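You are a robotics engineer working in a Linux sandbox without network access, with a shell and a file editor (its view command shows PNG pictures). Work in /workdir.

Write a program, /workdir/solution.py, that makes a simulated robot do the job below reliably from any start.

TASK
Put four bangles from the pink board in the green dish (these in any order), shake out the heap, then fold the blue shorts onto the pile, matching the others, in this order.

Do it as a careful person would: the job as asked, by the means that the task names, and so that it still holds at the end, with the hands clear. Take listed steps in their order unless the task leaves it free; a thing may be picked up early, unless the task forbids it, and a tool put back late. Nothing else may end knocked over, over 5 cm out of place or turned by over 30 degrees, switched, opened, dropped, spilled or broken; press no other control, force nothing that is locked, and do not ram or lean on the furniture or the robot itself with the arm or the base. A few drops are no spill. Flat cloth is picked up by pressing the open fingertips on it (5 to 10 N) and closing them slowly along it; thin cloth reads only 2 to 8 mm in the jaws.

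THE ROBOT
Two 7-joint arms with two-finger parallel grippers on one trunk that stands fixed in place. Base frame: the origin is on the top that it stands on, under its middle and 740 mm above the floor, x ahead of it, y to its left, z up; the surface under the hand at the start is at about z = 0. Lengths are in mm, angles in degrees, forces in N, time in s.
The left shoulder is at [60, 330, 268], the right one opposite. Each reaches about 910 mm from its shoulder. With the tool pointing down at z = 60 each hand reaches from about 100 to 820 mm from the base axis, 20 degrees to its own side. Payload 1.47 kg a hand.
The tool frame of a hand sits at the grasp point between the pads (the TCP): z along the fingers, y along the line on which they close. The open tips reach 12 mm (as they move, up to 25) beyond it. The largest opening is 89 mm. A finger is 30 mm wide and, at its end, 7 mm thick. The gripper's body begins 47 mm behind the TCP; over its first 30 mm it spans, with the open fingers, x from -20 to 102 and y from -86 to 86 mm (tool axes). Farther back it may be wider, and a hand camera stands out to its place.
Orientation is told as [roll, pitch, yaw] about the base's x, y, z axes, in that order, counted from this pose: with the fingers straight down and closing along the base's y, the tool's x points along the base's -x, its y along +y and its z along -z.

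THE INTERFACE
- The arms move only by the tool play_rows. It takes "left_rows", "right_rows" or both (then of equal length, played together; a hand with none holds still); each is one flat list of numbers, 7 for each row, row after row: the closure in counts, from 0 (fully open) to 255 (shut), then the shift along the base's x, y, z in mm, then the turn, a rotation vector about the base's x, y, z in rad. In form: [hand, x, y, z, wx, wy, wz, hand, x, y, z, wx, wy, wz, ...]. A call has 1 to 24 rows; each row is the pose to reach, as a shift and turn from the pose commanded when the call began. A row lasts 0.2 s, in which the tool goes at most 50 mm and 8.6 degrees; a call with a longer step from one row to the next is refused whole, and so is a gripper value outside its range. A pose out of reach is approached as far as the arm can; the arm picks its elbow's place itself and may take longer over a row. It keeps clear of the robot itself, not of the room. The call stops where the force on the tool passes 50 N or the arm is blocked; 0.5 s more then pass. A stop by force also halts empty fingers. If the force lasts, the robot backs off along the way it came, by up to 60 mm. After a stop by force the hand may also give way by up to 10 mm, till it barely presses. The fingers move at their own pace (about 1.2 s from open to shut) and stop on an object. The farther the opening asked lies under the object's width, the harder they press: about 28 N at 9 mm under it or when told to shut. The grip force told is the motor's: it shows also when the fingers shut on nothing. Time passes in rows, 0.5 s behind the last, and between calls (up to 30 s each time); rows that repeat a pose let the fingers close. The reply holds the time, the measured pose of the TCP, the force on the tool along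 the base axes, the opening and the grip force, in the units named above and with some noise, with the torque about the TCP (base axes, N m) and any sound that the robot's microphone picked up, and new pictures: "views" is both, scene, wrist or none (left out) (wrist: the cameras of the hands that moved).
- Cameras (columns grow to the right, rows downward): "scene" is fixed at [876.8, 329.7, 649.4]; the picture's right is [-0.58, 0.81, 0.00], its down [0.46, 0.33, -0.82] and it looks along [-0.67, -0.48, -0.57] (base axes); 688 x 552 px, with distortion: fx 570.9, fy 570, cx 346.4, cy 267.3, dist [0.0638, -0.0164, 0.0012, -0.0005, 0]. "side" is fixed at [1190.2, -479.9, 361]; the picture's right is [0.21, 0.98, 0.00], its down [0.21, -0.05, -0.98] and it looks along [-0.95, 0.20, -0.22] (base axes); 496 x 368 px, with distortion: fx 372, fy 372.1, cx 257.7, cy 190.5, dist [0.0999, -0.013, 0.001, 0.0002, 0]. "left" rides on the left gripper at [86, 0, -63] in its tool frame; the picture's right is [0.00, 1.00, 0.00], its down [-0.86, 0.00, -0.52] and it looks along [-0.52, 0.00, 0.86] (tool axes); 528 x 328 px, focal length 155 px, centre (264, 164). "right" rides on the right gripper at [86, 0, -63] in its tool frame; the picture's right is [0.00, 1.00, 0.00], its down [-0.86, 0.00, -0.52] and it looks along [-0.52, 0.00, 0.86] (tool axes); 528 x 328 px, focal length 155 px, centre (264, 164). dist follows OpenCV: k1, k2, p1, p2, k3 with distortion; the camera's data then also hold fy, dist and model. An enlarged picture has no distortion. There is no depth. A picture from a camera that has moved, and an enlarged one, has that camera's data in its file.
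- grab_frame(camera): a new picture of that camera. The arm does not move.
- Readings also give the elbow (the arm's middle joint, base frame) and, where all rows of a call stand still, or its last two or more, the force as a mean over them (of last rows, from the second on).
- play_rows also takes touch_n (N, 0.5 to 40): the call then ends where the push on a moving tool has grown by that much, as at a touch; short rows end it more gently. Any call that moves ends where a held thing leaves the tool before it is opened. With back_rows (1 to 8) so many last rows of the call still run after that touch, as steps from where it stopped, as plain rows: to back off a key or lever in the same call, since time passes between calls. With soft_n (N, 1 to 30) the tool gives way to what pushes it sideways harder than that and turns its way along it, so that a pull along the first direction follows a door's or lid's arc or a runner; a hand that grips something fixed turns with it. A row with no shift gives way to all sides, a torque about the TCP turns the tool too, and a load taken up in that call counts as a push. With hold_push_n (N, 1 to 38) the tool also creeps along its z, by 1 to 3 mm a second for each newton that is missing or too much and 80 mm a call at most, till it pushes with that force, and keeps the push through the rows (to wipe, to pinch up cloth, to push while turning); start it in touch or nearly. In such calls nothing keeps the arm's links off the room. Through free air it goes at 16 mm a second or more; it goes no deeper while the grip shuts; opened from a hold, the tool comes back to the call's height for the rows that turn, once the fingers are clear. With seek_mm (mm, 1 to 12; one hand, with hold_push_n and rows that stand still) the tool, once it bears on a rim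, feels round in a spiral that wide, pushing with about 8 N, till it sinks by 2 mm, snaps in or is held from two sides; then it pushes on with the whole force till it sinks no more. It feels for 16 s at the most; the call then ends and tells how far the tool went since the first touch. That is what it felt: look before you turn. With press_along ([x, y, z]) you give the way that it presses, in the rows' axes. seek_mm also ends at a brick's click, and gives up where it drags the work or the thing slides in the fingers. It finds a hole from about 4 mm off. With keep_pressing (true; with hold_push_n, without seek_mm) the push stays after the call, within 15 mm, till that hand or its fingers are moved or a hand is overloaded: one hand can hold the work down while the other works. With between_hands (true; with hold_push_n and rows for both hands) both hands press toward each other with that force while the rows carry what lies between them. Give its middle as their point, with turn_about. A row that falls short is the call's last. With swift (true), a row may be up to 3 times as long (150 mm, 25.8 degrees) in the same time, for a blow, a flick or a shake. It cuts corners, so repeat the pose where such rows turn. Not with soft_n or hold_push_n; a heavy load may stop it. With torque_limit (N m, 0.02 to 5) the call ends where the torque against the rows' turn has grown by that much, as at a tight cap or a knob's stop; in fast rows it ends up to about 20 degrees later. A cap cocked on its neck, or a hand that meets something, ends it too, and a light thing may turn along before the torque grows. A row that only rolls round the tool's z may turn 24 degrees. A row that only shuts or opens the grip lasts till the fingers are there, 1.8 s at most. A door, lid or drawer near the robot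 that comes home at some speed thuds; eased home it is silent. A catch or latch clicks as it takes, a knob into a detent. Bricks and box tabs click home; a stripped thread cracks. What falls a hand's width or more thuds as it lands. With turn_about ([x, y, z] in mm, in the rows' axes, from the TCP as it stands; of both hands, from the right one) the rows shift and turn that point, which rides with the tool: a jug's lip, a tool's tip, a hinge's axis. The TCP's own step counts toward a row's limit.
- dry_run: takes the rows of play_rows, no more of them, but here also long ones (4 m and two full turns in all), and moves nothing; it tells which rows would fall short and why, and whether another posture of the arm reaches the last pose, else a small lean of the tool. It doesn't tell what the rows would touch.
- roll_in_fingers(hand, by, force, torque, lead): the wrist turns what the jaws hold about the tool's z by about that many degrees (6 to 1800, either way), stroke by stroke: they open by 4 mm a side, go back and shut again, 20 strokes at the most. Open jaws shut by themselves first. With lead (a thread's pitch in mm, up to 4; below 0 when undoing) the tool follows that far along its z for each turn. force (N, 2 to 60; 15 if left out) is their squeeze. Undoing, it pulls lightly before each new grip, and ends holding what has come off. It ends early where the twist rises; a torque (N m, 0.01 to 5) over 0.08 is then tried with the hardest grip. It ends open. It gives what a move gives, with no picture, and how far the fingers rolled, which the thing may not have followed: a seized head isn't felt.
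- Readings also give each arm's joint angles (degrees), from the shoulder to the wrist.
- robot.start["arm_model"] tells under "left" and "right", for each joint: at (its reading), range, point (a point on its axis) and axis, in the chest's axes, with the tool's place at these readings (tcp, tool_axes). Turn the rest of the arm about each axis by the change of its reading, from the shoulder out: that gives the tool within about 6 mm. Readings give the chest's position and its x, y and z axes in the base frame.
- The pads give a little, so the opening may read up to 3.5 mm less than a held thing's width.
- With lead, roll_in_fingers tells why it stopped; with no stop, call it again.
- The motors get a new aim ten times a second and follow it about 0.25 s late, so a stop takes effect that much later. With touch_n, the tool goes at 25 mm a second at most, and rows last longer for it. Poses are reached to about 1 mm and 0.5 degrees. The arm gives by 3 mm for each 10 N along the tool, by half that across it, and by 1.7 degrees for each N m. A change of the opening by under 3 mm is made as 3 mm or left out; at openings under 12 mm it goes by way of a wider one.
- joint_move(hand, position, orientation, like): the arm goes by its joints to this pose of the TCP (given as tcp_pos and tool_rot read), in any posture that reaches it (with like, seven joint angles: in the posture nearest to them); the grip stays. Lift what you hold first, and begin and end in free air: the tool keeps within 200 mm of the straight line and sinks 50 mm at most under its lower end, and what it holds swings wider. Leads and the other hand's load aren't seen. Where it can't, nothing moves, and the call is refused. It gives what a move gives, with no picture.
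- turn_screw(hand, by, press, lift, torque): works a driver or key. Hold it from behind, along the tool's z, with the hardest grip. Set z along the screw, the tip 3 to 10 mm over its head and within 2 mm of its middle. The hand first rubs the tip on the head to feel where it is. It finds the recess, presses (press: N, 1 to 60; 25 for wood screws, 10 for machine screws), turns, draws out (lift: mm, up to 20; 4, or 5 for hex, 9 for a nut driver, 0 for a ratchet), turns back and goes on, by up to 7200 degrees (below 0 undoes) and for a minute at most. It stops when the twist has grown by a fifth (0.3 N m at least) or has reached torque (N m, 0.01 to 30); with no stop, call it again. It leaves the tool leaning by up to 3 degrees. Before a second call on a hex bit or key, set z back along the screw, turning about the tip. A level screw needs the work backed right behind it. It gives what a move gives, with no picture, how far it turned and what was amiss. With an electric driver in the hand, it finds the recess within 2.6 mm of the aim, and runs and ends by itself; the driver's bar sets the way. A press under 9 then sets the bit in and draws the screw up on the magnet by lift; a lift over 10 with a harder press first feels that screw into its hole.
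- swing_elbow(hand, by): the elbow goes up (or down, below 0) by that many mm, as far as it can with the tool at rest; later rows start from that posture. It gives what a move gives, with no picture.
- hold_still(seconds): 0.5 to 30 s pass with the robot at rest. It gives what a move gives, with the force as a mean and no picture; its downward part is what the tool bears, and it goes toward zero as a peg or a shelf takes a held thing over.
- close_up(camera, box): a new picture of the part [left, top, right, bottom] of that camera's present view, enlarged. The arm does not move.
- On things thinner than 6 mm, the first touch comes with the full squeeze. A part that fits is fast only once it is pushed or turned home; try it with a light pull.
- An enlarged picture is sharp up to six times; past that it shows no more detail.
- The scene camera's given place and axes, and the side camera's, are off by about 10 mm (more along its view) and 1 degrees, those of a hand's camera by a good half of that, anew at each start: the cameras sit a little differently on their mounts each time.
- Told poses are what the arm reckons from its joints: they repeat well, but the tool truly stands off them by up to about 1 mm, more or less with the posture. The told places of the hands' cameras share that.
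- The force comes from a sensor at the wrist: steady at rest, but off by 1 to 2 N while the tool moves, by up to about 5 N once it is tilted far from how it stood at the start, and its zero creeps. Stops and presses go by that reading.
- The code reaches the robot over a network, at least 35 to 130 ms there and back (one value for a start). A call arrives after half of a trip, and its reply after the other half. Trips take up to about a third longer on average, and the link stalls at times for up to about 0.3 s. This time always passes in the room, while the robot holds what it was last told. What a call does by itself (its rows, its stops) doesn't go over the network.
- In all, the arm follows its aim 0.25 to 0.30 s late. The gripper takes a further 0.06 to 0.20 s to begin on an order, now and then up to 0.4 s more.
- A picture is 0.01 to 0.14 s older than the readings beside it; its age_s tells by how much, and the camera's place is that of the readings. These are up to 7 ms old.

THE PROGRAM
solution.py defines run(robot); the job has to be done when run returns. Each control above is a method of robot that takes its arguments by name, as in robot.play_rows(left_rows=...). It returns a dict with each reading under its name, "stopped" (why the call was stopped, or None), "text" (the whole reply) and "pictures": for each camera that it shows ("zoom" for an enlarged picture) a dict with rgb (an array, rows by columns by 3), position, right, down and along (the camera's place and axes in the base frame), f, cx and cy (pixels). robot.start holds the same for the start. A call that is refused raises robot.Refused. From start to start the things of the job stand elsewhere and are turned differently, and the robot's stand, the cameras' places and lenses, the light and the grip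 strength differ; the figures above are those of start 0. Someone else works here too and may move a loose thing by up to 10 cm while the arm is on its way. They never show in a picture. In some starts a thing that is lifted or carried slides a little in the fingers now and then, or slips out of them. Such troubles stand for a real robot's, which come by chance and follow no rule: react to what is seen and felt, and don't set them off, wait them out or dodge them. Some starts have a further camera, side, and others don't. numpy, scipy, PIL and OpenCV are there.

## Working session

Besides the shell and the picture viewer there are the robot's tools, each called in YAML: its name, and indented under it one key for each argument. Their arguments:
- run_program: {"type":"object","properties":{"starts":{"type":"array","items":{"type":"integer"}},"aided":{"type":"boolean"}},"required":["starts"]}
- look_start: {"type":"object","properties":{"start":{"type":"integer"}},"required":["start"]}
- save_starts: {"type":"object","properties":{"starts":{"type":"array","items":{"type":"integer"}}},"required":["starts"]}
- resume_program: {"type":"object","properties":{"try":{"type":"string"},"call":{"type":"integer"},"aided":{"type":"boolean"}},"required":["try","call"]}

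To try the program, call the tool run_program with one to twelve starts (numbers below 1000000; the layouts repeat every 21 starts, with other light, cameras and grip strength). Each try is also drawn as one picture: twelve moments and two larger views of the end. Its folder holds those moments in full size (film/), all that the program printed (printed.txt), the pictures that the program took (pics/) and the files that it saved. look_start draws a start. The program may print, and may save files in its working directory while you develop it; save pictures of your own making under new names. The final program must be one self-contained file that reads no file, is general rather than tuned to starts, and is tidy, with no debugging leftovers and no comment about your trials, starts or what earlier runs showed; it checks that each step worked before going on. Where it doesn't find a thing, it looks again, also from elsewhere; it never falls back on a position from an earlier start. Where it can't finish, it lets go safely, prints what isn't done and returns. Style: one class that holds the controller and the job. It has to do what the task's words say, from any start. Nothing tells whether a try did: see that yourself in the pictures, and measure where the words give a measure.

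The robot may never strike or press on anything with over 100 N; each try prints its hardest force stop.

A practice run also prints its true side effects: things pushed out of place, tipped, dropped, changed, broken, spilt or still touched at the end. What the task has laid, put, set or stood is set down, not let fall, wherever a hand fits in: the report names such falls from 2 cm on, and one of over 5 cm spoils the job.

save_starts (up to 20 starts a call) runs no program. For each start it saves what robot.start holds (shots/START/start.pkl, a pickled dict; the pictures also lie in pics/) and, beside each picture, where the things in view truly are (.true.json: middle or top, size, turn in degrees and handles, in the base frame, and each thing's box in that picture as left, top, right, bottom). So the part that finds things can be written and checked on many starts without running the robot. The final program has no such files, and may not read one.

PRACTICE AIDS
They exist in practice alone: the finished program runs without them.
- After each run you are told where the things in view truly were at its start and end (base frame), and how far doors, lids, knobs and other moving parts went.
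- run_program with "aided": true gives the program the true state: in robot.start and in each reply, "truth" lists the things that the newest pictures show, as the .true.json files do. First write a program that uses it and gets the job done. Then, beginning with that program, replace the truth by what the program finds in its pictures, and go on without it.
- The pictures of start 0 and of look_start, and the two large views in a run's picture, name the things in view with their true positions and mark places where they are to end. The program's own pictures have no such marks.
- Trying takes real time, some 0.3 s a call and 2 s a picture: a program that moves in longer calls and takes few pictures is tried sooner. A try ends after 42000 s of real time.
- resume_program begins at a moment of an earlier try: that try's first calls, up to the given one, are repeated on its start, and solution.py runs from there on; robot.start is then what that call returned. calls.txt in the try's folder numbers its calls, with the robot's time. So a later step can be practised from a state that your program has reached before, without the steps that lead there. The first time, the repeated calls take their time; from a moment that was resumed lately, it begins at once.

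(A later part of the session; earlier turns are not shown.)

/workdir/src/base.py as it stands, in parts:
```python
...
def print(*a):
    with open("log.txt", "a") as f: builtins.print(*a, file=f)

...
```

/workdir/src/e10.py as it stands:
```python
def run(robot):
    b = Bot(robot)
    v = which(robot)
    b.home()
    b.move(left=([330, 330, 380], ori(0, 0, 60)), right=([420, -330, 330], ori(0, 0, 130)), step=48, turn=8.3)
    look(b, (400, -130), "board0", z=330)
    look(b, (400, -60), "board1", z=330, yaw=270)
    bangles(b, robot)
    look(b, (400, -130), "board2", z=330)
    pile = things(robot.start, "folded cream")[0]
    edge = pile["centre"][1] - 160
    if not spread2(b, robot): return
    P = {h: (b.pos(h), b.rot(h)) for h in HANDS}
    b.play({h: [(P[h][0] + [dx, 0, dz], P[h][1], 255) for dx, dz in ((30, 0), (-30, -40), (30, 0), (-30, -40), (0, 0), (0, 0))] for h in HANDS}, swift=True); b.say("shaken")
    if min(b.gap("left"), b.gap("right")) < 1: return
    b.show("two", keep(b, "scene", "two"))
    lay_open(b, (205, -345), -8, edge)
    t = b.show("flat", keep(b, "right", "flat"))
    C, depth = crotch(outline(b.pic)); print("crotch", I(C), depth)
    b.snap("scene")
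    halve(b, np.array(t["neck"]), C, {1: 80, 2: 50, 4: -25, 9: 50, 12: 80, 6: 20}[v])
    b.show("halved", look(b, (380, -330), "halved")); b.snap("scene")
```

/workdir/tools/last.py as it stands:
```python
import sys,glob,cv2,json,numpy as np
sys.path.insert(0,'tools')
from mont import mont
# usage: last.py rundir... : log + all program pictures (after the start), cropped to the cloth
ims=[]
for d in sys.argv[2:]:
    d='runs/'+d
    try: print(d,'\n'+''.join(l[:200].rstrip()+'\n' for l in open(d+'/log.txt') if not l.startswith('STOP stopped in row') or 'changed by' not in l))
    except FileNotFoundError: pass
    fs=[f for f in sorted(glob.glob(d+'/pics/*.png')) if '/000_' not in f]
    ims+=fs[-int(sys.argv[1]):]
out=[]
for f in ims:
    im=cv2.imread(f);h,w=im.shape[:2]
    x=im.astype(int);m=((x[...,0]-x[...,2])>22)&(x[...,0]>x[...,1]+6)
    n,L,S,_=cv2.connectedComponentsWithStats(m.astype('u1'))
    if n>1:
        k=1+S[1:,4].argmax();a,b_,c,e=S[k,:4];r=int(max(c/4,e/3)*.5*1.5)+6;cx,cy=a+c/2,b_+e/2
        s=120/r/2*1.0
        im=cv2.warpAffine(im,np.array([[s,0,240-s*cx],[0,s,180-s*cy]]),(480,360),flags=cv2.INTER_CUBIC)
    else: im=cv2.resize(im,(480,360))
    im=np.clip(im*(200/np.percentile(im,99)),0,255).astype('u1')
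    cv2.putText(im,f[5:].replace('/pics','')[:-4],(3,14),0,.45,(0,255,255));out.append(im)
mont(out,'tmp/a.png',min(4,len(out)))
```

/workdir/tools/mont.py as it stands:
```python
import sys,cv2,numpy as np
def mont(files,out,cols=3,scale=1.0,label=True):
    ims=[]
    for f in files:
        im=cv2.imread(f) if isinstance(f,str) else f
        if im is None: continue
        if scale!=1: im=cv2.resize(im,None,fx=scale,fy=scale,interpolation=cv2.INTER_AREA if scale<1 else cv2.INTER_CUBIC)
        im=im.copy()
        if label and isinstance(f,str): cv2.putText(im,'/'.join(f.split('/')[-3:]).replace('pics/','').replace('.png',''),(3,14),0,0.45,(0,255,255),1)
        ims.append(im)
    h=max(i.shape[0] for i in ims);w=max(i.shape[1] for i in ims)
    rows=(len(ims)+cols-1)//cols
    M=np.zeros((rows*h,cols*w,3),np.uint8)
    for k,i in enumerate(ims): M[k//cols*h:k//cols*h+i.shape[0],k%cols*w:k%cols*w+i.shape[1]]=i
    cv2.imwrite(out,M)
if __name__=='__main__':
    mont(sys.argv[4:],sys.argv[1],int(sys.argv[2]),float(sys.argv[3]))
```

```bash
cd /workdir; for s in 1 2 4 6 9 12; do echo "== $s"; grep -v "^bangle \|^set\|changed by\|^lay\|^h t" runs/023_start$s/log.txt | cut -c1-175 | sed 's/ box.*//'; done; ls runs/023_start1 runs/023_start1/pics | tr '\n' ' '
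```

```text
== 1
bangles [[503, 190, 19], [439, 191, 19], [504, 126, 19], [438, 128, 19]] dish [471.0, 159.0, 19.0]
pinched (touch 28) t=88.7 | r p[144, -656, 29] f[0.8, -0.1, 8.0] g7.0/9 q[11, -42, -95, 151, -65, 48, -31]
hung t=96.5 | r p[351, -420, 655] f[-0.1, 0.4, -3.4] g5.2/3 q[-7, -19, -9, 64, 4, 114, 55]
hang own [[344, -431, 205], [356, -543, 18], [291, -340, 310], [339, -391, 634]] neck [295, -404, 441] open 0.15 top 649.0
hang own [[358, -417, 205], [375, -509, 13], [301, -332, 310], [338, -391, 634]] neck [300, -399, 439] open 0.14 top 649.0
pre own [[350, -426, 205], [367, -529, 16], [294, -338, 310], [338, -391, 634]] neck [297, -403, 440] open 0.14 top 649.0
closed t=109.2 | l p[295, -349, 322] f[0.2, -0.4, -0.5] g3.0/28 q[82, 20, -17, 102, 130, 33, -133]
closed own [[352, -438, 204], [396, -520, 14], [295, -353, 311], [337, -392, 634]] neck [285, -410, 443] open 0.13 top 649.0
stretched t=113.1 | l p[419, -281, 529] f[0.5, -3.1, -2.3] g3.0/28 q[71, 27, -33, 55, 51, 67, -50] | r p[420, -621, 531] f[-0.4, 2.8, -1.3] g3.7/28 q[4, -24, -32, 97, -13, 73,
shaken t=115.3 | l p[419, -281, 529] f[0.3, -2.5, -2.1] g3.0/28 q[70, 26, -30, 56, 50, 66, -50] | r p[420, -620, 531] f[-0.6, 2.4, -1.2] g3.7/28 q[4, -24, -32, 97, -13, 73, -2
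two own [[479, -657, 85], [426, -228, 61], [420, -280, 518], [394, -629, 508]] neck [375, -451, 455] open 0.17 top 532.0
flat own [[561, -707, 32], [637, -158, -75], [220, -174, 27], [145, -525, 16]] neck [187, -345, 2] open 0.89 top 42.0
crotch [466, -413, 0] 176.87863429574173
A [228, -355, 0] B [544, -432, 0] th -13.695013354624436
pinched (touch 18) t=146.7 | l p[230, -357, 29] f[1.4, 0.2, 6.6] g8.5/11 q[67, 65, 19, 51, -19, 66, 70]
pinched (touch 17) t=163.9 | r p[545, -433, 29] f[-1.8, -0.7, 7.5] g6.3/9 q[-7, 23, -4, 123, 3, 34, 0]
both t=163.9 | l p[226, -354, 35] f[0.9, 0.0, -0.4] g8.1/9 q[45, 53, 33, 96, -15, 9, 60] | r p[545, -433, 29] f[-1.8, -0.7, 7.5] g6.3/9 q[-7, 23, -4, 123, 3, 34, 0]
hang own [[645, -257, 105], [554, -230, 2], [184, -142, 219], [200, -199, 200]] neck [216, -145, 377] open 0.15 top 380.0
laid own [[626, -325, -33], [552, -226, 2], [168, -280, 27], [198, -303, 1]] neck [202, -368, 52] open 0.46 top 63.0
halved own [[626, -325, -33], [552, -226, 2], [166, -276, 17], [197, -303, 1]] neck [185, -436, 38] open 0.48 top 62.0
== 2
joint t=6.6 | r p[400, -471, 340] f[0.0, 0.2, -0.1] g88.7/0 q[-56, -25, 27, 120, 11, 83, 147]
bangles [[517, 33, 19], [453, 31, 19], [519, -32, 19], [455, -34, 19]] dish [486.0, -1.0, 19.0]
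pinched (touch 26) t=90.3 | r p[148, -764, 29] f[0.2, 0.3, 7.0] g7.6/8 q[30, -50, -107, 129, -64, 55, -41]
hung t=96.3 | r p[350, -421, 655] f[-0.2, 0.0, -3.1] g5.6/4 q[-4, -19, -11, 64, 2, 113, 56]
hang own [[342, -416, 203], [367, -525, 10], [285, -342, 305], [354, -391, 642]] neck [307, -390, 465] open 0.14 top 652.0
hang own [[357, -412, 203], [374, -512, 9], [307, -331, 303], [354, -391, 642]] neck [317, -383, 462] open 0.14 top 652.0
pre own [[346, -413, 203], [360, -515, 8], [296, -333, 304], [354, -391, 642]] neck [312, -385, 463] open 0.14 top 652.0
closed t=110.2 | l p[295, -345, 317] f[0.2, -0.3, 0.4] g2.9/25 q[61, 20, 7, 102, 130, 28, -140]
closed own [[350, -410, 195], [387, -498, 2], [294, -357, 301], [336, -398, 637]] neck [299, -409, 443] open 0.13 top 650.0
stretched t=114.8 | l p[420, -281, 529] f[0.2, -3.1, -1.4] g2.3/25 q[55, 24, -6, 56, 37, 62, -46] | r p[420, -633, 531] f[-0.4, 2.3, -1.2] g3.6/24 q[9, -24, -37, 95, -15, 74, 
shaken t=116.9 | l p[420, -280, 529] f[-0.1, -2.4, -0.7] g2.3/25 q[55, 24, -5, 56, 36, 61, -46] | r p[420, -632, 530] f[-0.1, 2.9, -1.5] g3.6/25 q[10, -24, -37, 95, -15, 74, -
two own [[451, -683, 71], [442, -229, 35], [419, -284, 509], [398, -635, 513]] neck [373, -464, 445] open 0.16 top 523.0
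flat own [[571, -718, 25], [634, -169, -87], [230, -174, 66], [144, -523, 15]] neck [190, -342, 2] open 0.89 top 68.0
crotch [462, -412, 0] 173.24233280537695
A [231, -352, 0] B [510, -425, 0] th -14.46705047450131
pinched (touch 151) t=137.3 | l p[278, -190, 147] f[0.2, 0.0, 0.2] g0.0/20 q[58, 73, 64, 26, 121, -94, -116]
pinched (touch 18) t=149.2 | r p[513, -425, 30] f[0.0, 0.4, 9.1] g6.5/20 q[-7, 18, -5, 130, 3, 31, 0]
both t=149.2 | l p[231, -352, 40] f[0.0, 0.2, 0.4] g0.0/20 q[56, 84, 71, 32, 122, -52, -113] | r p[513, -425, 30] f[0.0, 0.4, 9.1] g6.5/20 q[-7, 18, -5, 130, 3, 31, 0]
hang own [[620, -268, 88], [560, -277, 51], [400, -215, 18], [527, -297, 15]] neck [484, -298, 63] open 0.16 top 368.0
laid own [[604, -333, 2], [563, -252, 8], [397, -217, 11], [530, -280, 10]] neck [456, -251, 8] open 0.25 top 146.0
halved own [[604, -333, 2], [563, -252, 8], [398, -217, 13], [530, -279, 10]] neck [456, -251, 8] open 0.27 top 72.0
== 4
bangles [[494, 211, 19], [429, 206, 19], [498, 148, 19], [434, 143, 19]] dish [464.0, 177.0, 19.0]
STOP stopped in row 7 (right hand): the arm was blocked; the commanded pose
pinched (touch 26) t=90.7 | r p[22, -603, 29] f[1.5, 0.2, 6.8] g8.0/8 q[-24, -82, -88, 160, -85, 83, -41]
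hung t=97.9 | r p[349, -421, 655] f[-0.1, -0.2, -3.2] g3.5/28 q[-2, -20, -12, 65, 2, 113, 56]
hang own [[340, -401, 200], [346, -527, 13], [300, -319, 305], [342, -390, 637]] neck [300, -382, 444] open 0.15 top 650.0
hang own [[350, -413, 199], [394, -518, 13], [294, -338, 302], [341, -390, 637]] neck [300, -394, 443] open 0.14 top 650.0
pre own [[341, -416, 200], [383, -523, 13], [284, -343, 304], [340, -390, 637]] neck [295, -398, 444] open 0.15 top 650.0
closed t=114.5 | l p[284, -354, 316] f[0.1, -0.2, -0.2] g4.5/3 q[80, 20, -13, 101, 132, 31, -136]
closed own [[332, -427, 200], [395, -516, 12], [285, -353, 312], [340, -390, 637]] neck [287, -405, 448] open 0.12 top 650.0
STOP stopped in row 1 (left hand): the held thing left the tool; the comman
stretched t=124.5 | l p[420, -280, 530] f[0.0, 0.2, 0.0] g0.0/22 q[66, 26, -24, 56, 46, 64, -49] | r p[419, -694, 530] f[0.2, -0.2, -2.6] g3.5/28 q[12, -16, -49, 88, -8, 72, -
== 6
bangles [[509, 206, 19], [443, 203, 19], [512, 141, 19], [447, 139, 19]] dish [479.0, 171.0, 19.0]
STOP stopped in row 9 (right hand): the arm was blocked (forearm on somethi
STOP stopped in row 3 (right hand): the arm was blocked (forearm on somethi
pinched (touch 38) t=92.3 | r p[-10, -703, 29] f[0.3, -1.3, 6.4] g4.0/3 q[-8, -79, -91, 141, -85, 80, -67]
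hung t=99.2 | r p[350, -421, 655] f[-0.4, -0.1, -3.3] g2.9/28 q[-4, -19, -11, 64, 2, 113, 56]
hang own [[328, -421, 205], [373, -553, 12], [266, -358, 291], [338, -388, 624]] neck [289, -411, 434] open 0.15 top 638.0
hang own [[355, -402, 205], [369, -515, 7], [301, -331, 289], [339, -387, 624]] neck [305, -396, 430] open 0.14 top 638.0
pre own [[341, -411, 205], [353, -536, 10], [291, -338, 289], [339, -387, 624]] neck [299, -399, 432] open 0.14 top 638.0
closed t=111.0 | l p[291, -350, 301] f[0.9, -0.4, -0.8] g0.0/20 q[68, 21, 0, 102, 133, 30, -141]
closed own [[338, -422, 204], [373, -533, 10], [267, -369, 289], [337, -389, 624]] neck [292, -416, 433] open 0.14 top 638.0
pre own [[341, -416, 204], [396, -525, 8], [270, -359, 289], [337, -389, 624]] neck [293, -415, 432] open 0.14 top 638.0
closed t=119.6 | l p[270, -371, 301] f[0.6, -0.3, -0.6] g2.0/28 q[69, 23, 2, 98, 136, 27, -144]
closed own [[332, -436, 204], [413, -518, 9], [271, -388, 297], [336, -390, 624]] neck [283, -426, 437] open 0.13 top 638.0
stretched t=125.8 | l p[419, -282, 528] f[0.7, -4.2, -2.5] g2.0/28 q[59, 25, -11, 56, 39, 62, -46] | r p[420, -655, 530] f[-0.3, 4.3, -1.1] g2.9/28 q[9, -21, -40, 93, -12, 73,
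shaken t=128.1 | l p[419, -282, 529] f[1.0, -3.9, -2.4] g2.0/28 q[60, 25, -14, 56, 41, 63, -48] | r p[420, -656, 530] f[-0.5, 4.1, -0.8] g2.9/28 q[11, -21, -41, 93, -13, 73, -
two own [[487, -673, 79], [440, -250, 60], [419, -295, 517], [395, -665, 495]] neck [382, -473, 458] open 0.16 top 532.0
flat own [[575, -710, 29], [640, -190, -90], [235, -170, 27], [149, -528, 3]] neck [195, -347, 2] open 0.88 top 39.0
crotch [467, -408, 0] 171.52721672242376
A [236, -356, 0] B [487, -412, 0] th -12.55185519040787
pinched (touch 18) t=153.3 | l p[238, -358, 30] f[1.2, -0.5, 7.8] g7.9/27 q[66, 67, 22, 48, -22, 67, 70]
pinched (touch 17) t=171.1 | r p[488, -413, 28] f[-1.1, -0.1, 7.0] g7.2/13 q[-6, 15, -5, 136, 2, 29, 0]
both t=171.1 | l p[234, -355, 33] f[1.9, 0.5, -0.1] g6.8/24 q[44, 54, 33, 95, -20, 10, 65] | r p[488, -413, 28] f[-1.1, -0.1, 7.0] g7.2/13 q[-6, 15, -5, 136, 2, 29, 0]
hang own [[587, -302, 76], [626, -262, 88], [230, -136, 206], [206, -189, 202]] neck [225, -148, 376] open 0.17 top 382.0
laid own [[579, -321, 2], [632, -268, -58], [213, -278, 39], [193, -306, 15]] neck [210, -370, 49] open 0.39 top 55.0
halved own [[579, -321, 2], [634, -268, -57], [214, -284, 42], [193, -307, 15]] neck [196, -456, 34] open 0.44 top 48.0
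== 9
bangles [[493, 193, 19], [428, 188, 19], [497, 129, 19], [432, 124, 19]] dish [462.0, 159.0, 19.0]
pinched (touch 27) t=90.2 | r p[99, -691, 28] f[0.0, 0.8, 7.2] g7.9/9 q[7, -63, -94, 144, -76, 66, -34]
STOP stopped in row 7 (right hand): the held thing left the tool; the comma
hung t=96.2 | r p[350, -420, 654] f[0.1, -0.4, -0.7] g0.0/18 q[0, -20, -13, 64, 0, 114, 58]
== 12
joint t=6.9 | r p[400, -470, 340] f[0.1, 0.1, 0.1] g88.9/0 q[-57, -25, 27, 120, 11, 83, 147]
bangles [[529, 41, 19], [464, 45, 19], [527, -23, 19], [462, -19, 19]] dish [495.0, 10.0, 19.0]
pinched (touch 26) t=94.9 | r p[149, -739, 29] f[0.1, 0.6, 6.9] g6.5/12 q[29, -40, -109, 136, -57, 46, -17]
hung t=101.4 | r p[350, -420, 655] f[0.1, 0.1, -2.9] g4.9/28 q[-3, -19, -12, 64, 2, 114, 56]
hang own [[358, -428, 217], [313, -522, 26], [365, -340, 312], [353, -389, 635]] neck [345, -385, 472] open 0.14 top 652.0
hang own [[366, -431, 217], [331, -508, 24], [363, -342, 311], [353, -389, 635]] neck [344, -388, 471] open 0.13 top 652.0
pre own [[361, -437, 217], [319, -520, 26], [364, -347, 310], [353, -389, 635]] neck [345, -389, 471] open 0.14 top 652.0
closed t=113.8 | l p[365, -359, 321] f[0.5, 1.8, 0.4] g3.4/28 q[62, 26, 0, 92, 119, 32, -129]
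closed own [[354, -441, 216], [308, -509, 26], [365, -366, 304], [353, -389, 635]] neck [353, -389, 468] open 0.12 top 652.0
stretched t=117.4 | l p[418, -282, 527] f[0.9, -7.4, -2.3] g3.4/28 q[61, 25, -15, 55, 40, 64, -46] | r p[421, -617, 530] f[-0.9, 8.0, -0.6] g5.3/28 q[10, -25, -35, 97, -16, 74
shaken t=119.5 | l p[419, -282, 528] f[0.9, -6.5, -2.1] g3.4/28 q[62, 26, -17, 55, 42, 64, -47] | r p[422, -617, 530] f[-0.9, 7.2, -1.0] g5.3/28 q[9, -25, -34, 97, -16, 74, -2
two own [[458, -649, 96], [474, -287, 53], [419, -282, 511], [402, -619, 499]] neck [416, -453, 516] open 0.13 top 533.0
flat own [[602, -596, 10], [636, -142, -72], [222, -183, 69], [150, -518, 8]] neck [188, -337, 2] open 0.8 top 71.0
crotch [465, -408, 0] 170.31021790818045
A [229, -347, 0] B [542, -427, 0] th -14.290393910616325
pinched (touch 19) t=145.1 | l p[231, -348, 31] f[1.6, -0.4, 8.2] g8.7/27 q[60, 65, 33, 55, -32, 66, 74]
pinched (touch 17) t=161.6 | r p[544, -428, 28] f[-0.7, 0.5, 6.2] g5.3/5 q[-5, 23, -6, 123, 4, 34, 0]
both t=161.6 | l p[226, -347, 34] f[0.7, 0.8, -0.1] g8.4/25 q[38, 56, 40, 96, -35, 12, 74] | r p[544, -428, 28] f[-0.7, 0.5, 6.2] g5.3/5 q[-5, 23, -6, 123, 4, 34, 0]
hang own [[652, -272, 110], [590, -180, 7], [191, -141, 214], [207, -192, 202]] neck [216, -148, 375] open 0.18 top 379.0
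laid own [[615, -331, -50], [589, -177, 7], [186, -261, 23], [210, -293, 10]] neck [201, -371, 48] open 0.51 top 56.0
halved own [[615, -331, -50], [589, -177, 7], [185, -260, 22], [209, -293, 9]] neck [195, -386, 48] open 0.52 top 56.0
runs/023_start1: board0.pkl board1.pkl board2.pkl calls.txt closed0.pkl film film.png flat.pkl halflaid.pkl halved.pkl hang0.pkl hang1.pkl hang2.pkl heap.pkl heapnear.pkl in0.pkl log.txt pics pre0.pkl printed.txt ridge.pkl solution.py two.pkl  runs/023_start1/pics: 000_left.json 000_left.png 000_right.json 000_right.png 000_scene.json 000_scene.png 000_side.json 000_side.png 004_right.json 004_right.png 006_right.json 006_right.png 054_right.json 054_right.png 056_right.json 056_right.png 060_right.json 060_right.png 063_right.json 063_right.png 072_left.json 072_left.png 074_left.json 074_left.png 076_left.json 076_left.png 079_left.json 079_left.png 082_left.json 082_left.png 085_left.json 085_left.png 090_scene.json 090_scene.png 100_right.json 100_right.png 101_scene.json 101_scene.png 117_scene.json 117_scene.png 118_left.json 118_left.png 122_scene.json 122_scene.png 127_right.json 127_right.png 128_scene.json 128_scene.png 
```

```bash
cd /workdir; python3 tools/last.py 7 023_start1 023_start6 023_start12 023_start2 >/dev/null; python3 - <<'E'
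import cv2
im=cv2.imread('/workdir/tmp/a.png');print(im.shape)
T=[im[r*360:(r+1)*360,c*480:(c+1)*480] for r in range(im.shape[0]//360) for c in range(4)]
import sys;sys.path.insert(0,'/workdir/tools')
from mont import mont
T=[t for i,t in enumerate(T) if i%7 in (0,2,3,4,5,6)]
mont([cv2.resize(t,(330,248),interpolation=cv2.INTER_AREA) for t in T],'/workdir/tmp/a.png',6)
E
```

```text
(2520, 1920, 3)
```

View /workdir/tmp/a.png

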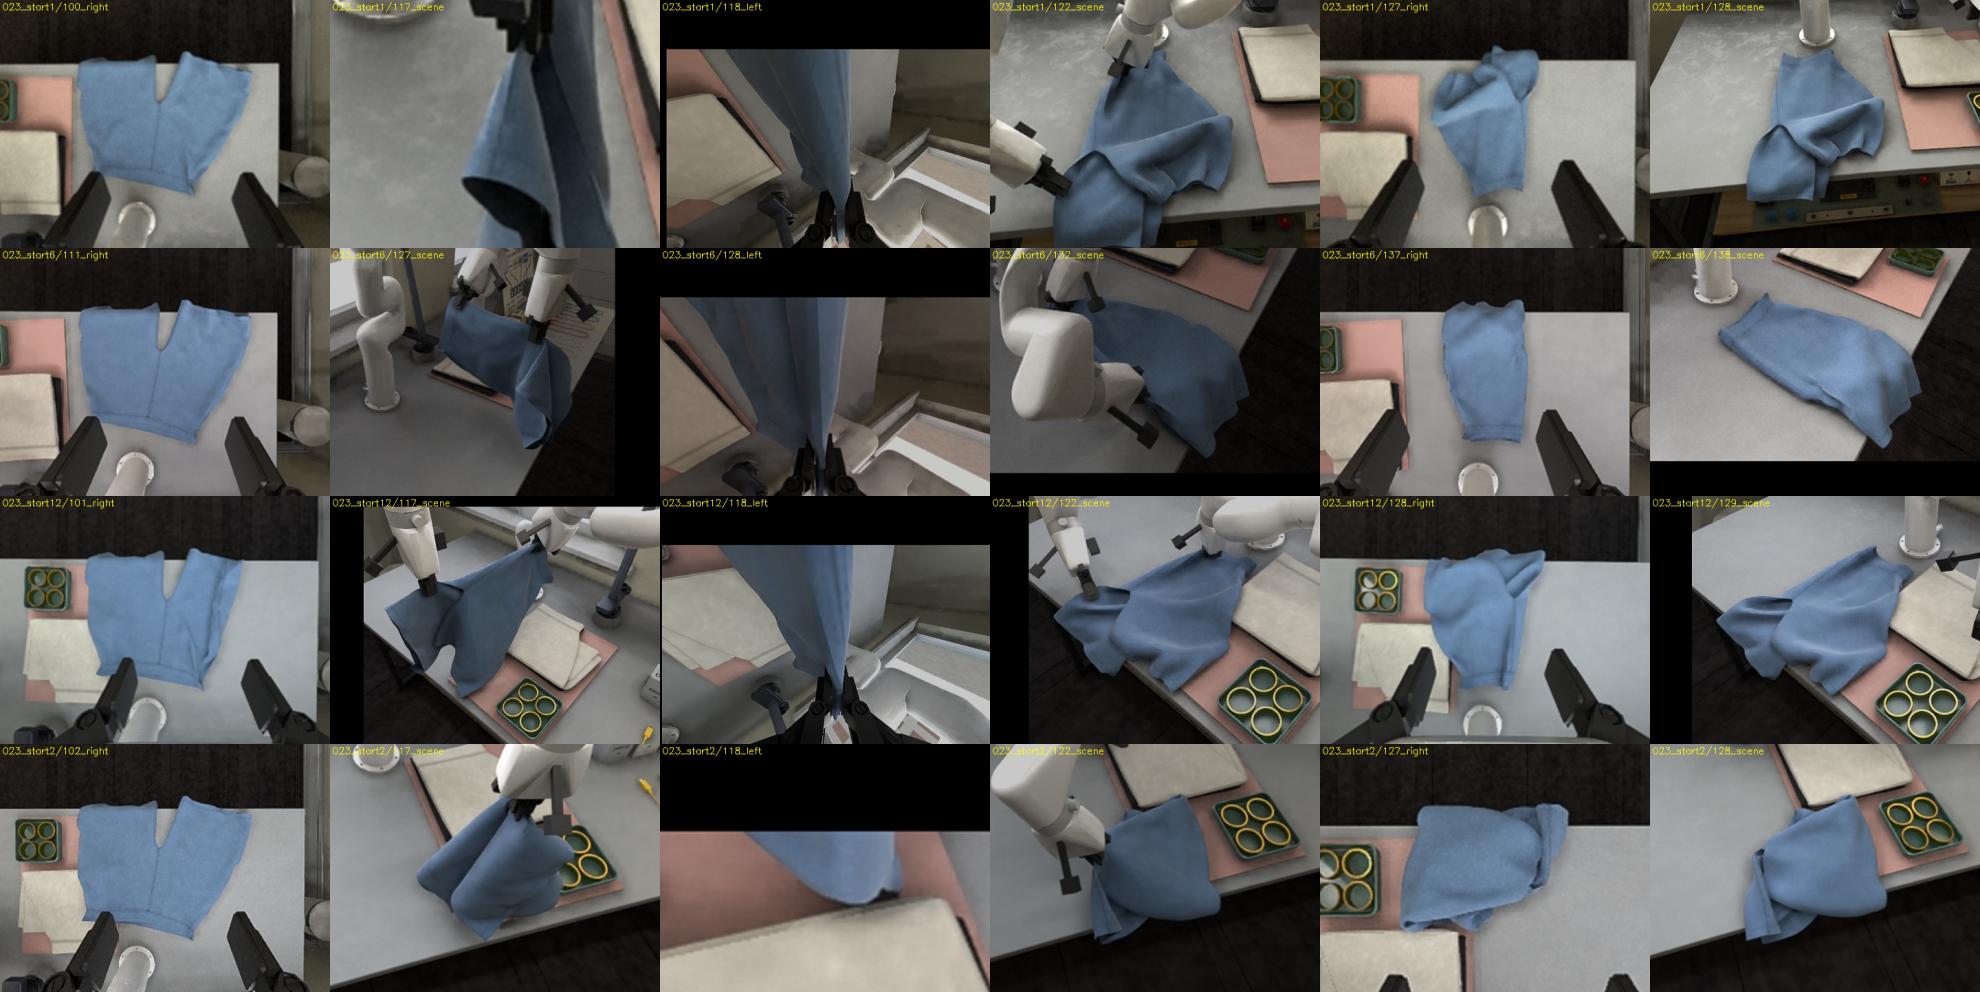

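```bash
cd /workdir
cat > tools/ortho.py <<'E'
import sys,pickle,cv2,numpy as np
sys.path.insert(0,'/workdir/tools')
from mont import mont
def ortho(p,cx,cy,z,half=360,s=.9,grid=True):
    n=int(2*half*s);a=(np.arange(n)-n/2)/s
    X,Y=np.meshgrid(cx-a,cy-a,indexing='ij')
    V=np.stack([X,Y,0*X+z],-1)-p['position'];d=V@np.array(p['along'])
    u=p['cx']+p['f']*(V@np.array(p['right']))/d;v=p['cy']+p['f']*(V@np.array(p['down']))/d
    im=cv2.remap(p['rgb'][...,::-1].copy(),u.astype('f4'),v.astype('f4'),cv2.INTER_CUBIC)
    im=np.clip(im*(230/np.percentile(im,99)),0,255).astype('u1')
    if grid:
      for x in range(-1000,1000,100):
        r=int(n/2+(cx-x)*s);c=int(n/2+(cy-x)*s)
        for y in range(-1000,1000,100):
            cv2.drawMarker(im,(int(n/2+(cy-y)*s),r),(0,0,255),0,7)
        cv2.putText(im,str(x),(2,r+4),0,.4,(0,255,255));cv2.putText(im,str(x),(c-14,n-4),0,.4,(0,255,255))
    return im
if __name__=='__main__':
    out=[]
    for a in sys.argv[1:]:
        f,cx,cy,z=a.split(',')[:4]
        im=ortho(pickle.load(open('/workdir/runs/'+f+'.pkl','rb'))['pic'],float(cx),float(cy),float(z),*[float(x) for x in a.split(',')[4:]]);cv2.putText(im,f,(40,14),0,.5,(0,255,255));out.append(im)
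    mont(out,'/workdir/tmp/a.png',min(3,len(out)))
E
python3 tools/ortho.py 023_start6/flat,380,-400,8 023_start6/halved,380,-400,12 023_start2/board0,300,-100,40
```

```text
(no output)
```

View /workdir/tmp/a.png

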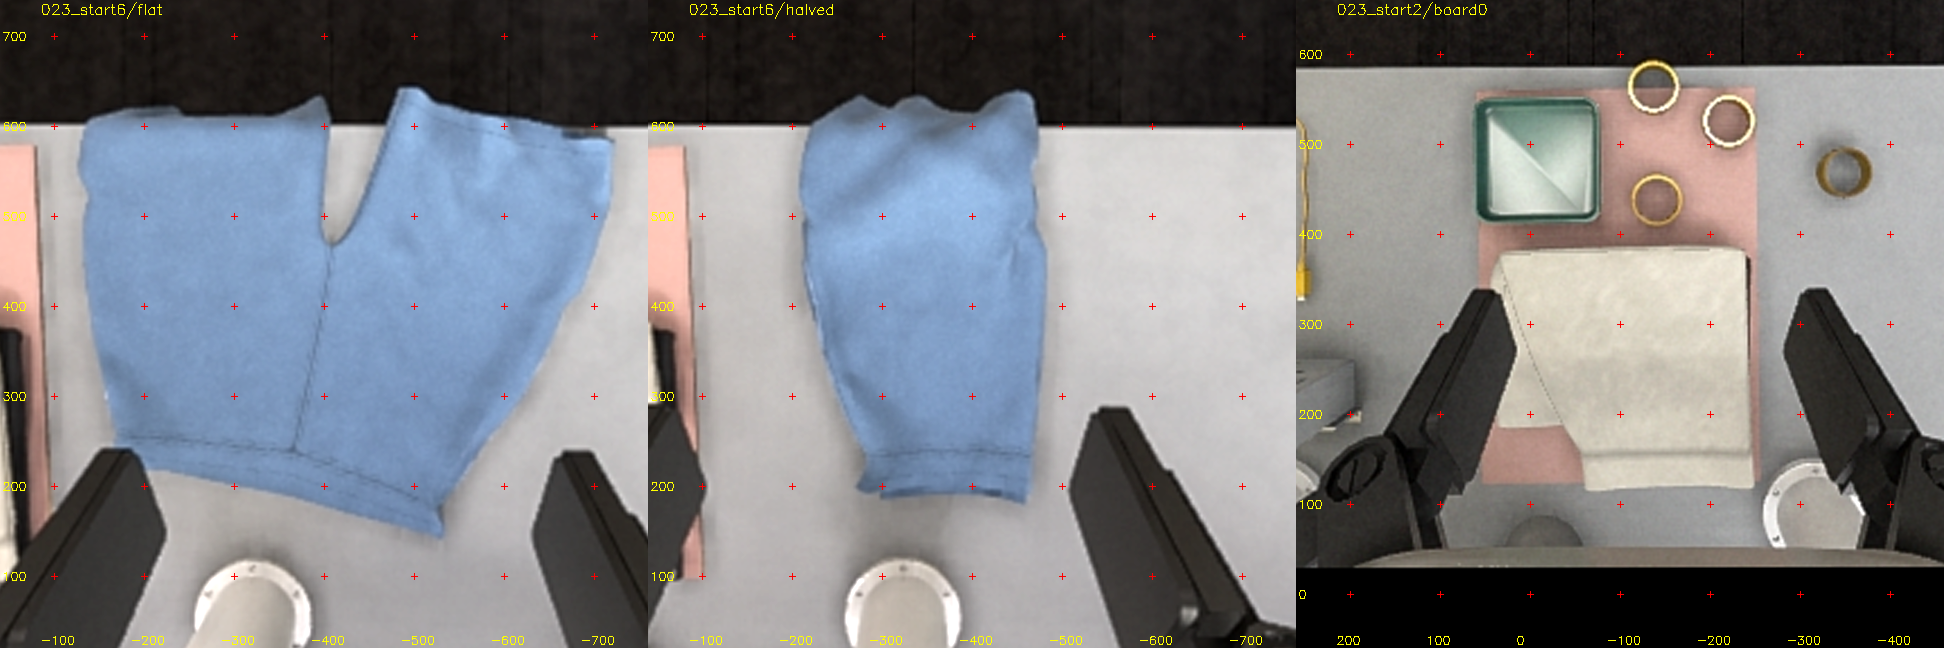

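```bash
cd /workdir; cat > tools/pk.py <<'E'
import sys,pickle,cv2,numpy as np
sys.path.insert(0,'/workdir/tools')
from mont import mont
def load(f): return pickle.load(open('/workdir/runs/'+f+'.pkl','rb'))
def pix(p,X):
    v=np.array(X,float)-p['position'];d=v@np.array(p['along'])
    return p['cx']+p['f']*(v@np.array(p['right']))/d,p['cy']+p['f']*(v@np.array(p['down']))/d
def sh(D): 
    for t in D['truth'] or []:
        if t['name'].startswith('blue'): return t
def tile(f,k=2,r=75,S=320,at=None):
    D=load(f);p=D['pic'];t=sh(D)
    u,v=pix(p,t['own_corners'][k] if at is None else at);s=S/2/r
    im=p['rgb'][...,::-1];im=cv2.warpAffine(im,np.array([[s,0,S/2-s*u],[0,s,S/2-s*v]]),(S,S),flags=cv2.INTER_CUBIC)
    im=np.clip(im*(235/np.percentile(im,99.5)),0,255).astype('u1')
    cv2.circle(im,(S//2,S//2),4,(0,0,255));cv2.putText(im,f[4:],(3,14),0,.45,(0,255,255));return im
E
python3 - <<'E'
import sys;sys.path.insert(0,'/workdir/tools')
from pk import *
T=[]
for n in('hang1','hang2','closed0'):
    T+=[tile(f'023_start{s}/{n}',r=90) for s in(1,2,4,6,12)]+[np.zeros((320,320,3),'u1')]
T+=[tile(f'023_start{s}/heap',3,r=90) for s in(1,2,4,6,12,9)]
mont(T,'/workdir/tmp/a.png',6)
E
```

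```text
(no output)
```

View /workdir/tmp/a.png

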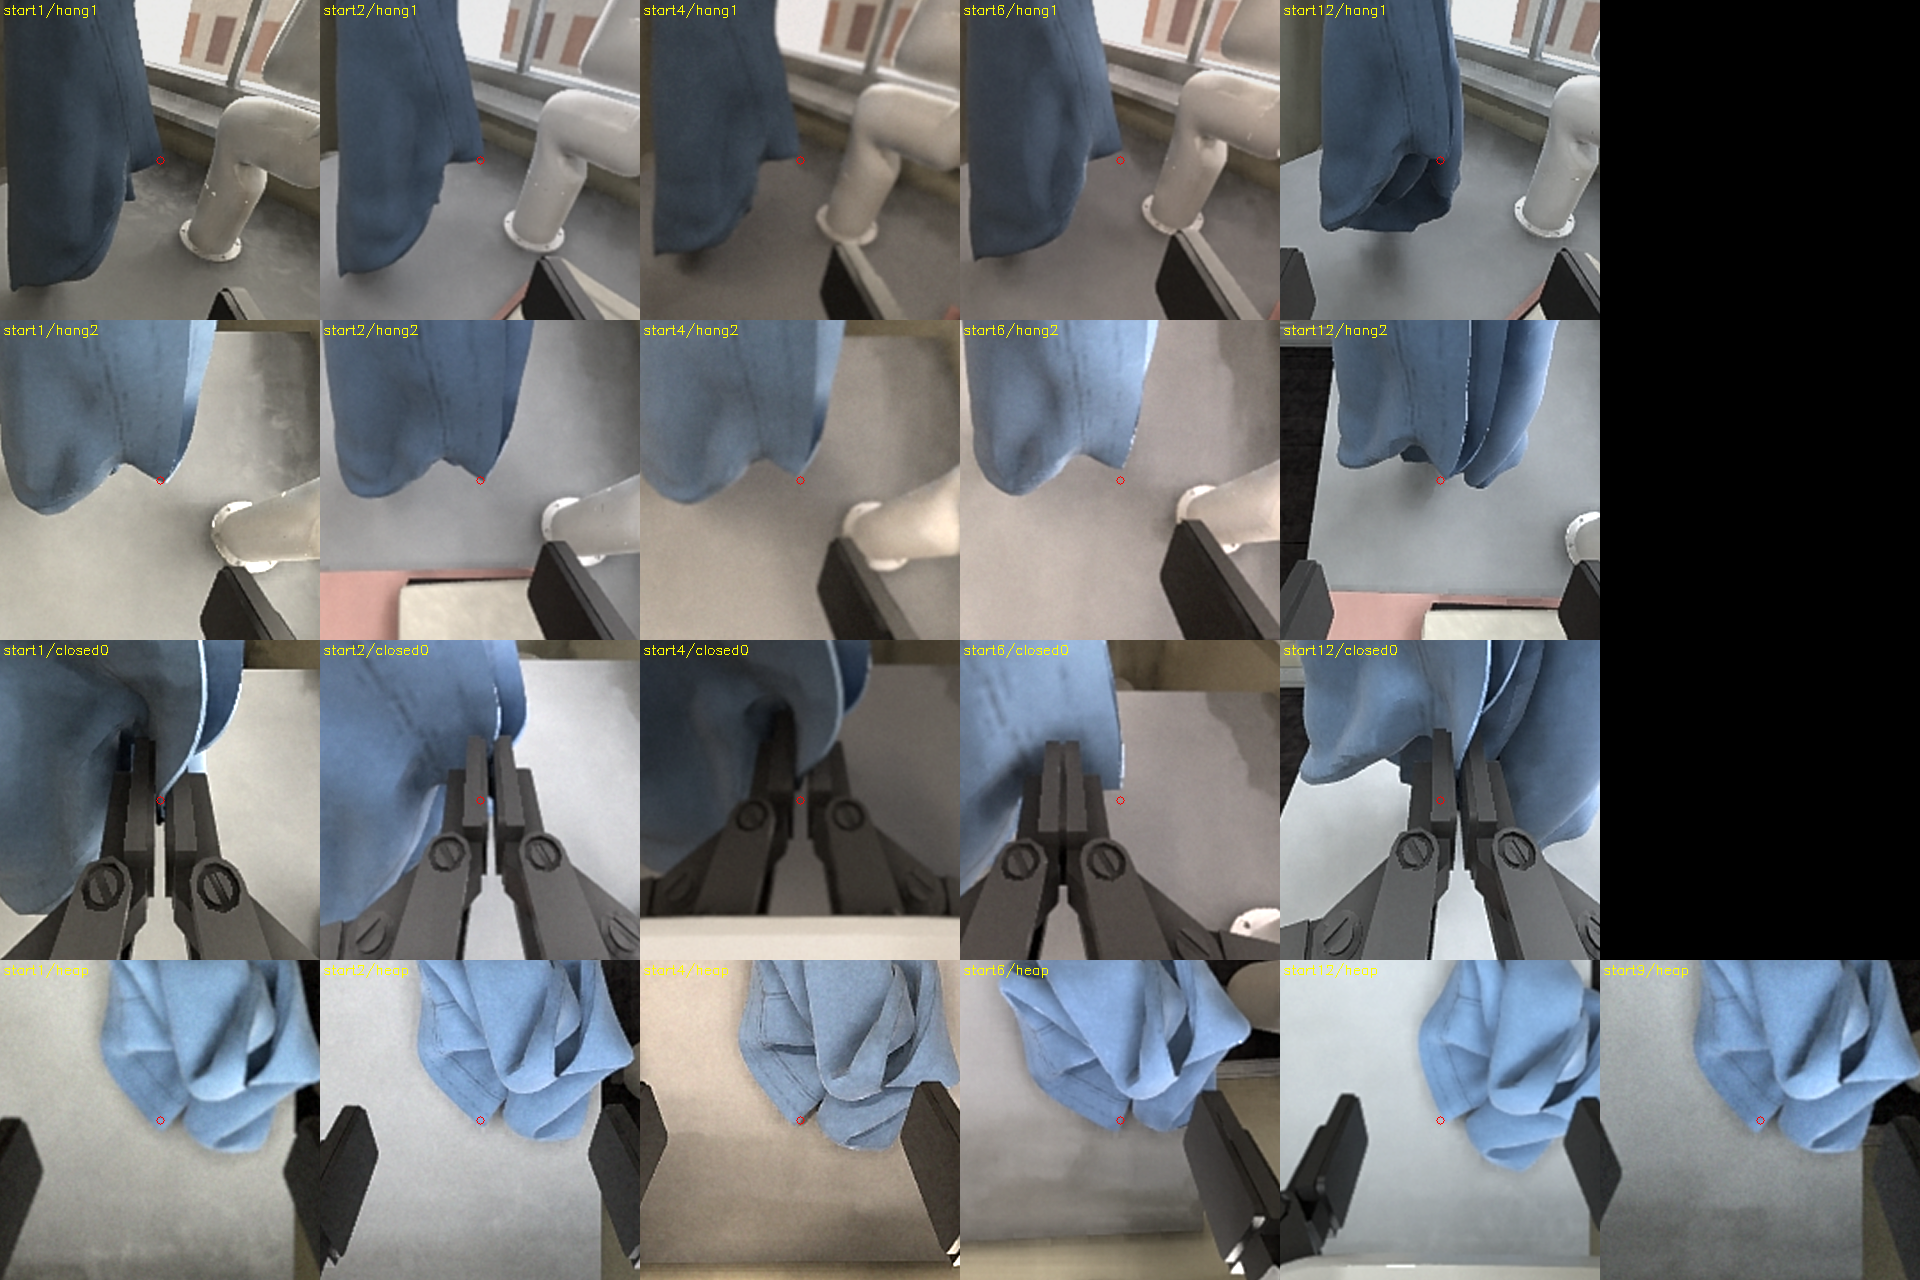

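```bash
cd /workdir; python3 - <<'E'
import sys;sys.path.insert(0,'/workdir/tools')
from pk import *
T=[]
for n in('board0','board1'):
  for s in(1,2,4,6,9,12):
    D=load(f'023_start{s}/{n}');p=D['pic'];im=p['rgb'][...,::-1].copy()
    for t in D['truth']:
        if t['name'].startswith(('bangle','green')):
            u,v=pix(p,t['centre']);cv2.circle(im,(int(round(u)),int(round(v))),1,(0,0,255),-1)
    T.append(im[:,40:488])
    print(s,n,p['f'],np.round(p['position']),np.round(p['along'],2),p.get('age_s'))
mont(T,'/workdir/tmp/a.png',4)
print(p.keys())
E
grep -h "STOP" runs/023_start4/log.txt | sort -u | head -3; grep -o "stopped in row[^\"]*" -h runs/023_start6/calls.txt | head -2
```

```text
1 board0 154.8 [ 441. -130.  428.] [-0. -0. -1.] 0.027
2 board0 154.8 [ 441. -128.  429.] [-0.  0. -1.] 0.053
4 board0 154.8 [ 442. -130.  428.] [-0.01 -0.   -1.  ] 0.017
6 board0 154.8 [ 441. -131.  428.] [ 0. -0. -1.] 0.042
9 board0 154.8 [ 442. -130.  429.] [-0.01  0.01 -1.  ] 0.02
12 board0 154.8 [ 442. -131.  429.] [-0.01  0.01 -1.  ] 0.09
1 board1 154.8 [400. -20. 429.] [-0. -0. -1.] 0.035
2 board1 154.8 [400. -18. 428.] [ 0.01 -0.   -1.  ] 0.02
4 board1 154.8 [401. -19. 428.] [-0. -0. -1.] 0.023
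6 board1 154.8 [401. -18. 428.] [-0.   -0.01 -1.  ] 0.028
9 board1 154.8 [401. -19. 429.] [ 0.    0.01 -1.  ] 0.031
12 board1 154.8 [401. -20. 428.] [-0.  0. -1.] 0.102
dict_keys(['position', 'right', 'down', 'along', 'f', 'cx', 'cy', 'age_s', 'rgb'])
STOP stopped in row 1 (left hand): the held thing left the tool; the comman
STOP stopped in row 2 (right hand): the force on the tool changed by as muc
STOP stopped in row 3 (right hand): the force on the tool changed by as muc
```

View /workdir/tmp/a.png

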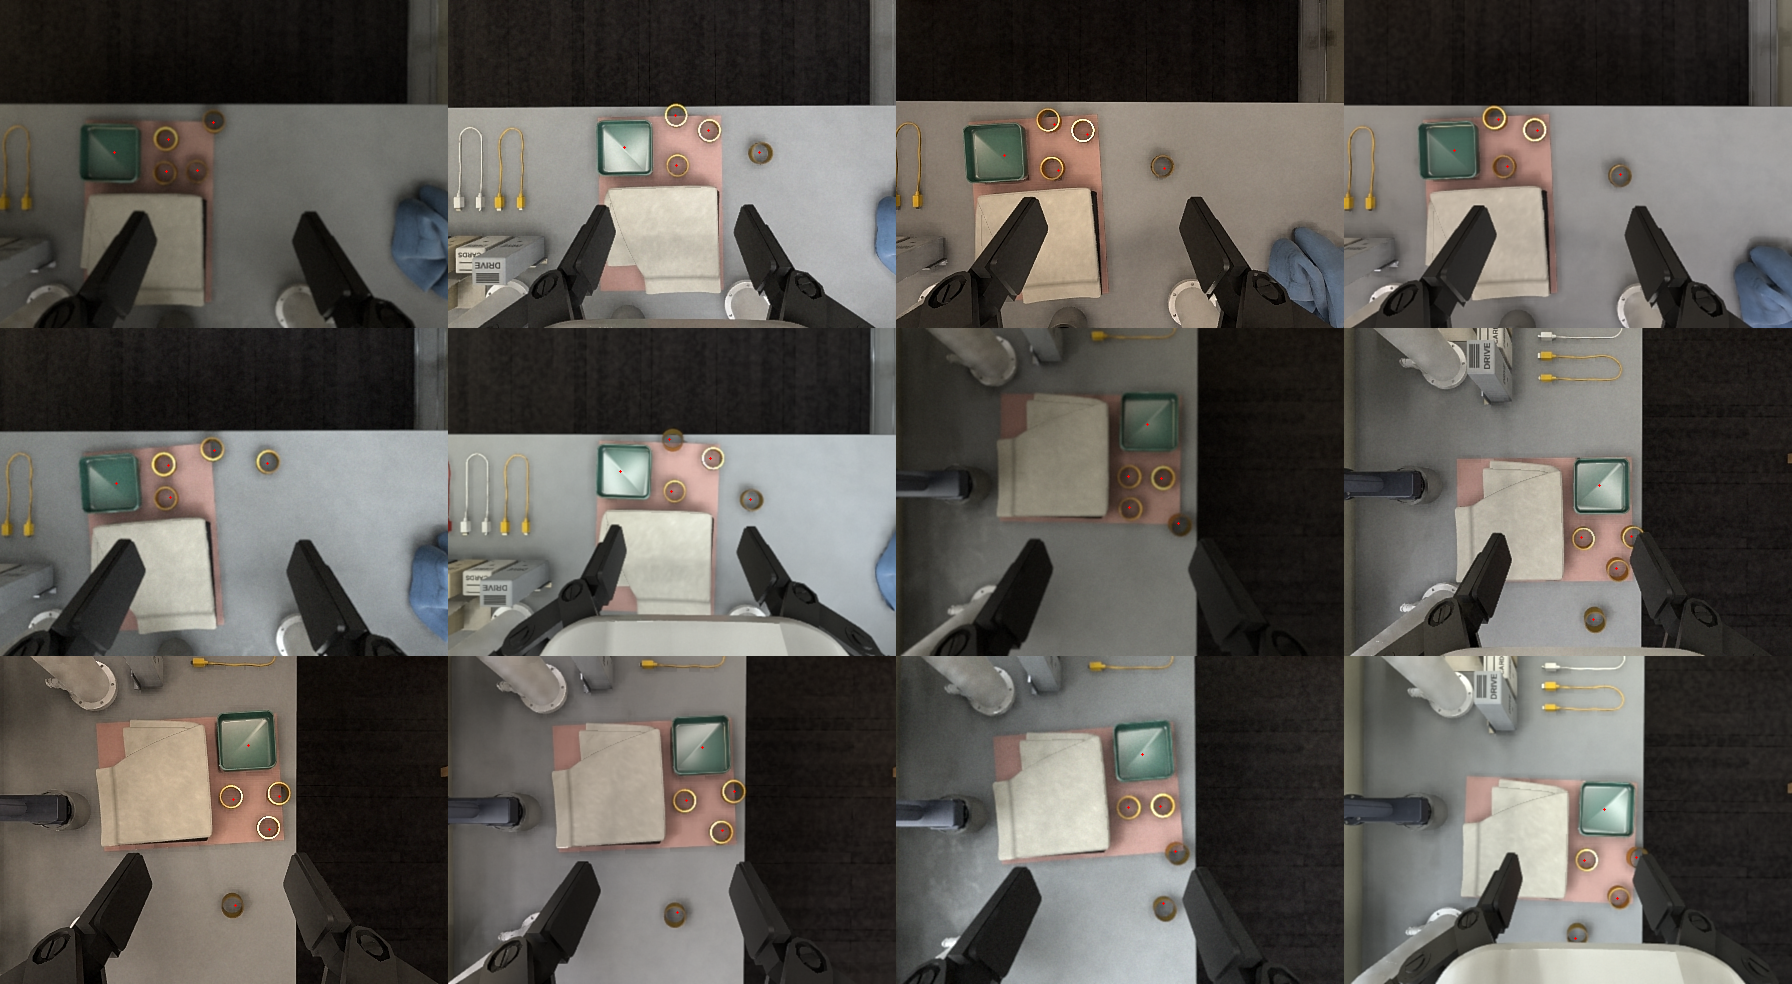

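```bash
cd /workdir; cat > tmp/p1.py <<'E'
import sys;sys.path.insert(0,'/workdir/tools')
from pk import *
from scipy.optimize import least_squares
from scipy.spatial.transform import Rotation as Rot
def plan(p,c,half,z,s=1.0):
    n=int(2*half*s);a=(np.arange(n)-n/2)/s
    X,Y=np.meshgrid(c[0]+a,c[1]+a)
    V=np.stack([X,Y,0*X+z],-1)-p['position'];d=V@np.array(p['along'])
    u=p['cx']+p['f']*(V@np.array(p['right']))/d;v=p['cy']+p['f']*(V@np.array(p['down']))/d
    return cv2.remap(p['rgb'],u.astype('f4'),v.astype('f4'),cv2.INTER_CUBIC).astype('f4')
def balance(im):
    l=im.mean(2);m=l>.45*np.percentile(l,95)
    c=(im[m]+2)/(l[m,None]+2);med=np.median(c,0)
    for k in range(3): med=np.median(c[np.abs(c-med).sum(1)<.06],0) if (np.abs(c-med).sum(1)<.06).any() else med
    g=np.median(l[m])
    return im/med/g
T=[]
for s in(1,2,4,6,9,12):
    D=load(f'023_start{s}/board1');p=D['pic']
    im=balance(plan(p,(380,-80),330,15,.5))
    R,G,B=cv2.split(cv2.GaussianBlur(im,(0,0),.7));S=R+G+B+.15
    row=[np.clip(im[...,::-1]*150,0,255).astype('u1')]
    for f,k in(((G-B)/S,2000),((G-R)/S,2000)):
        row.append(cv2.applyColorMap(np.clip(128+f*k,0,255).astype('u1'),cv2.COLORMAP_TURBO))
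    T.append(row)
mont([r[k] for k in range(3) for r in T],'/workdir/tmp/a.png',6)
E
python3 tmp/p1.py
```

```text
(no output)
```

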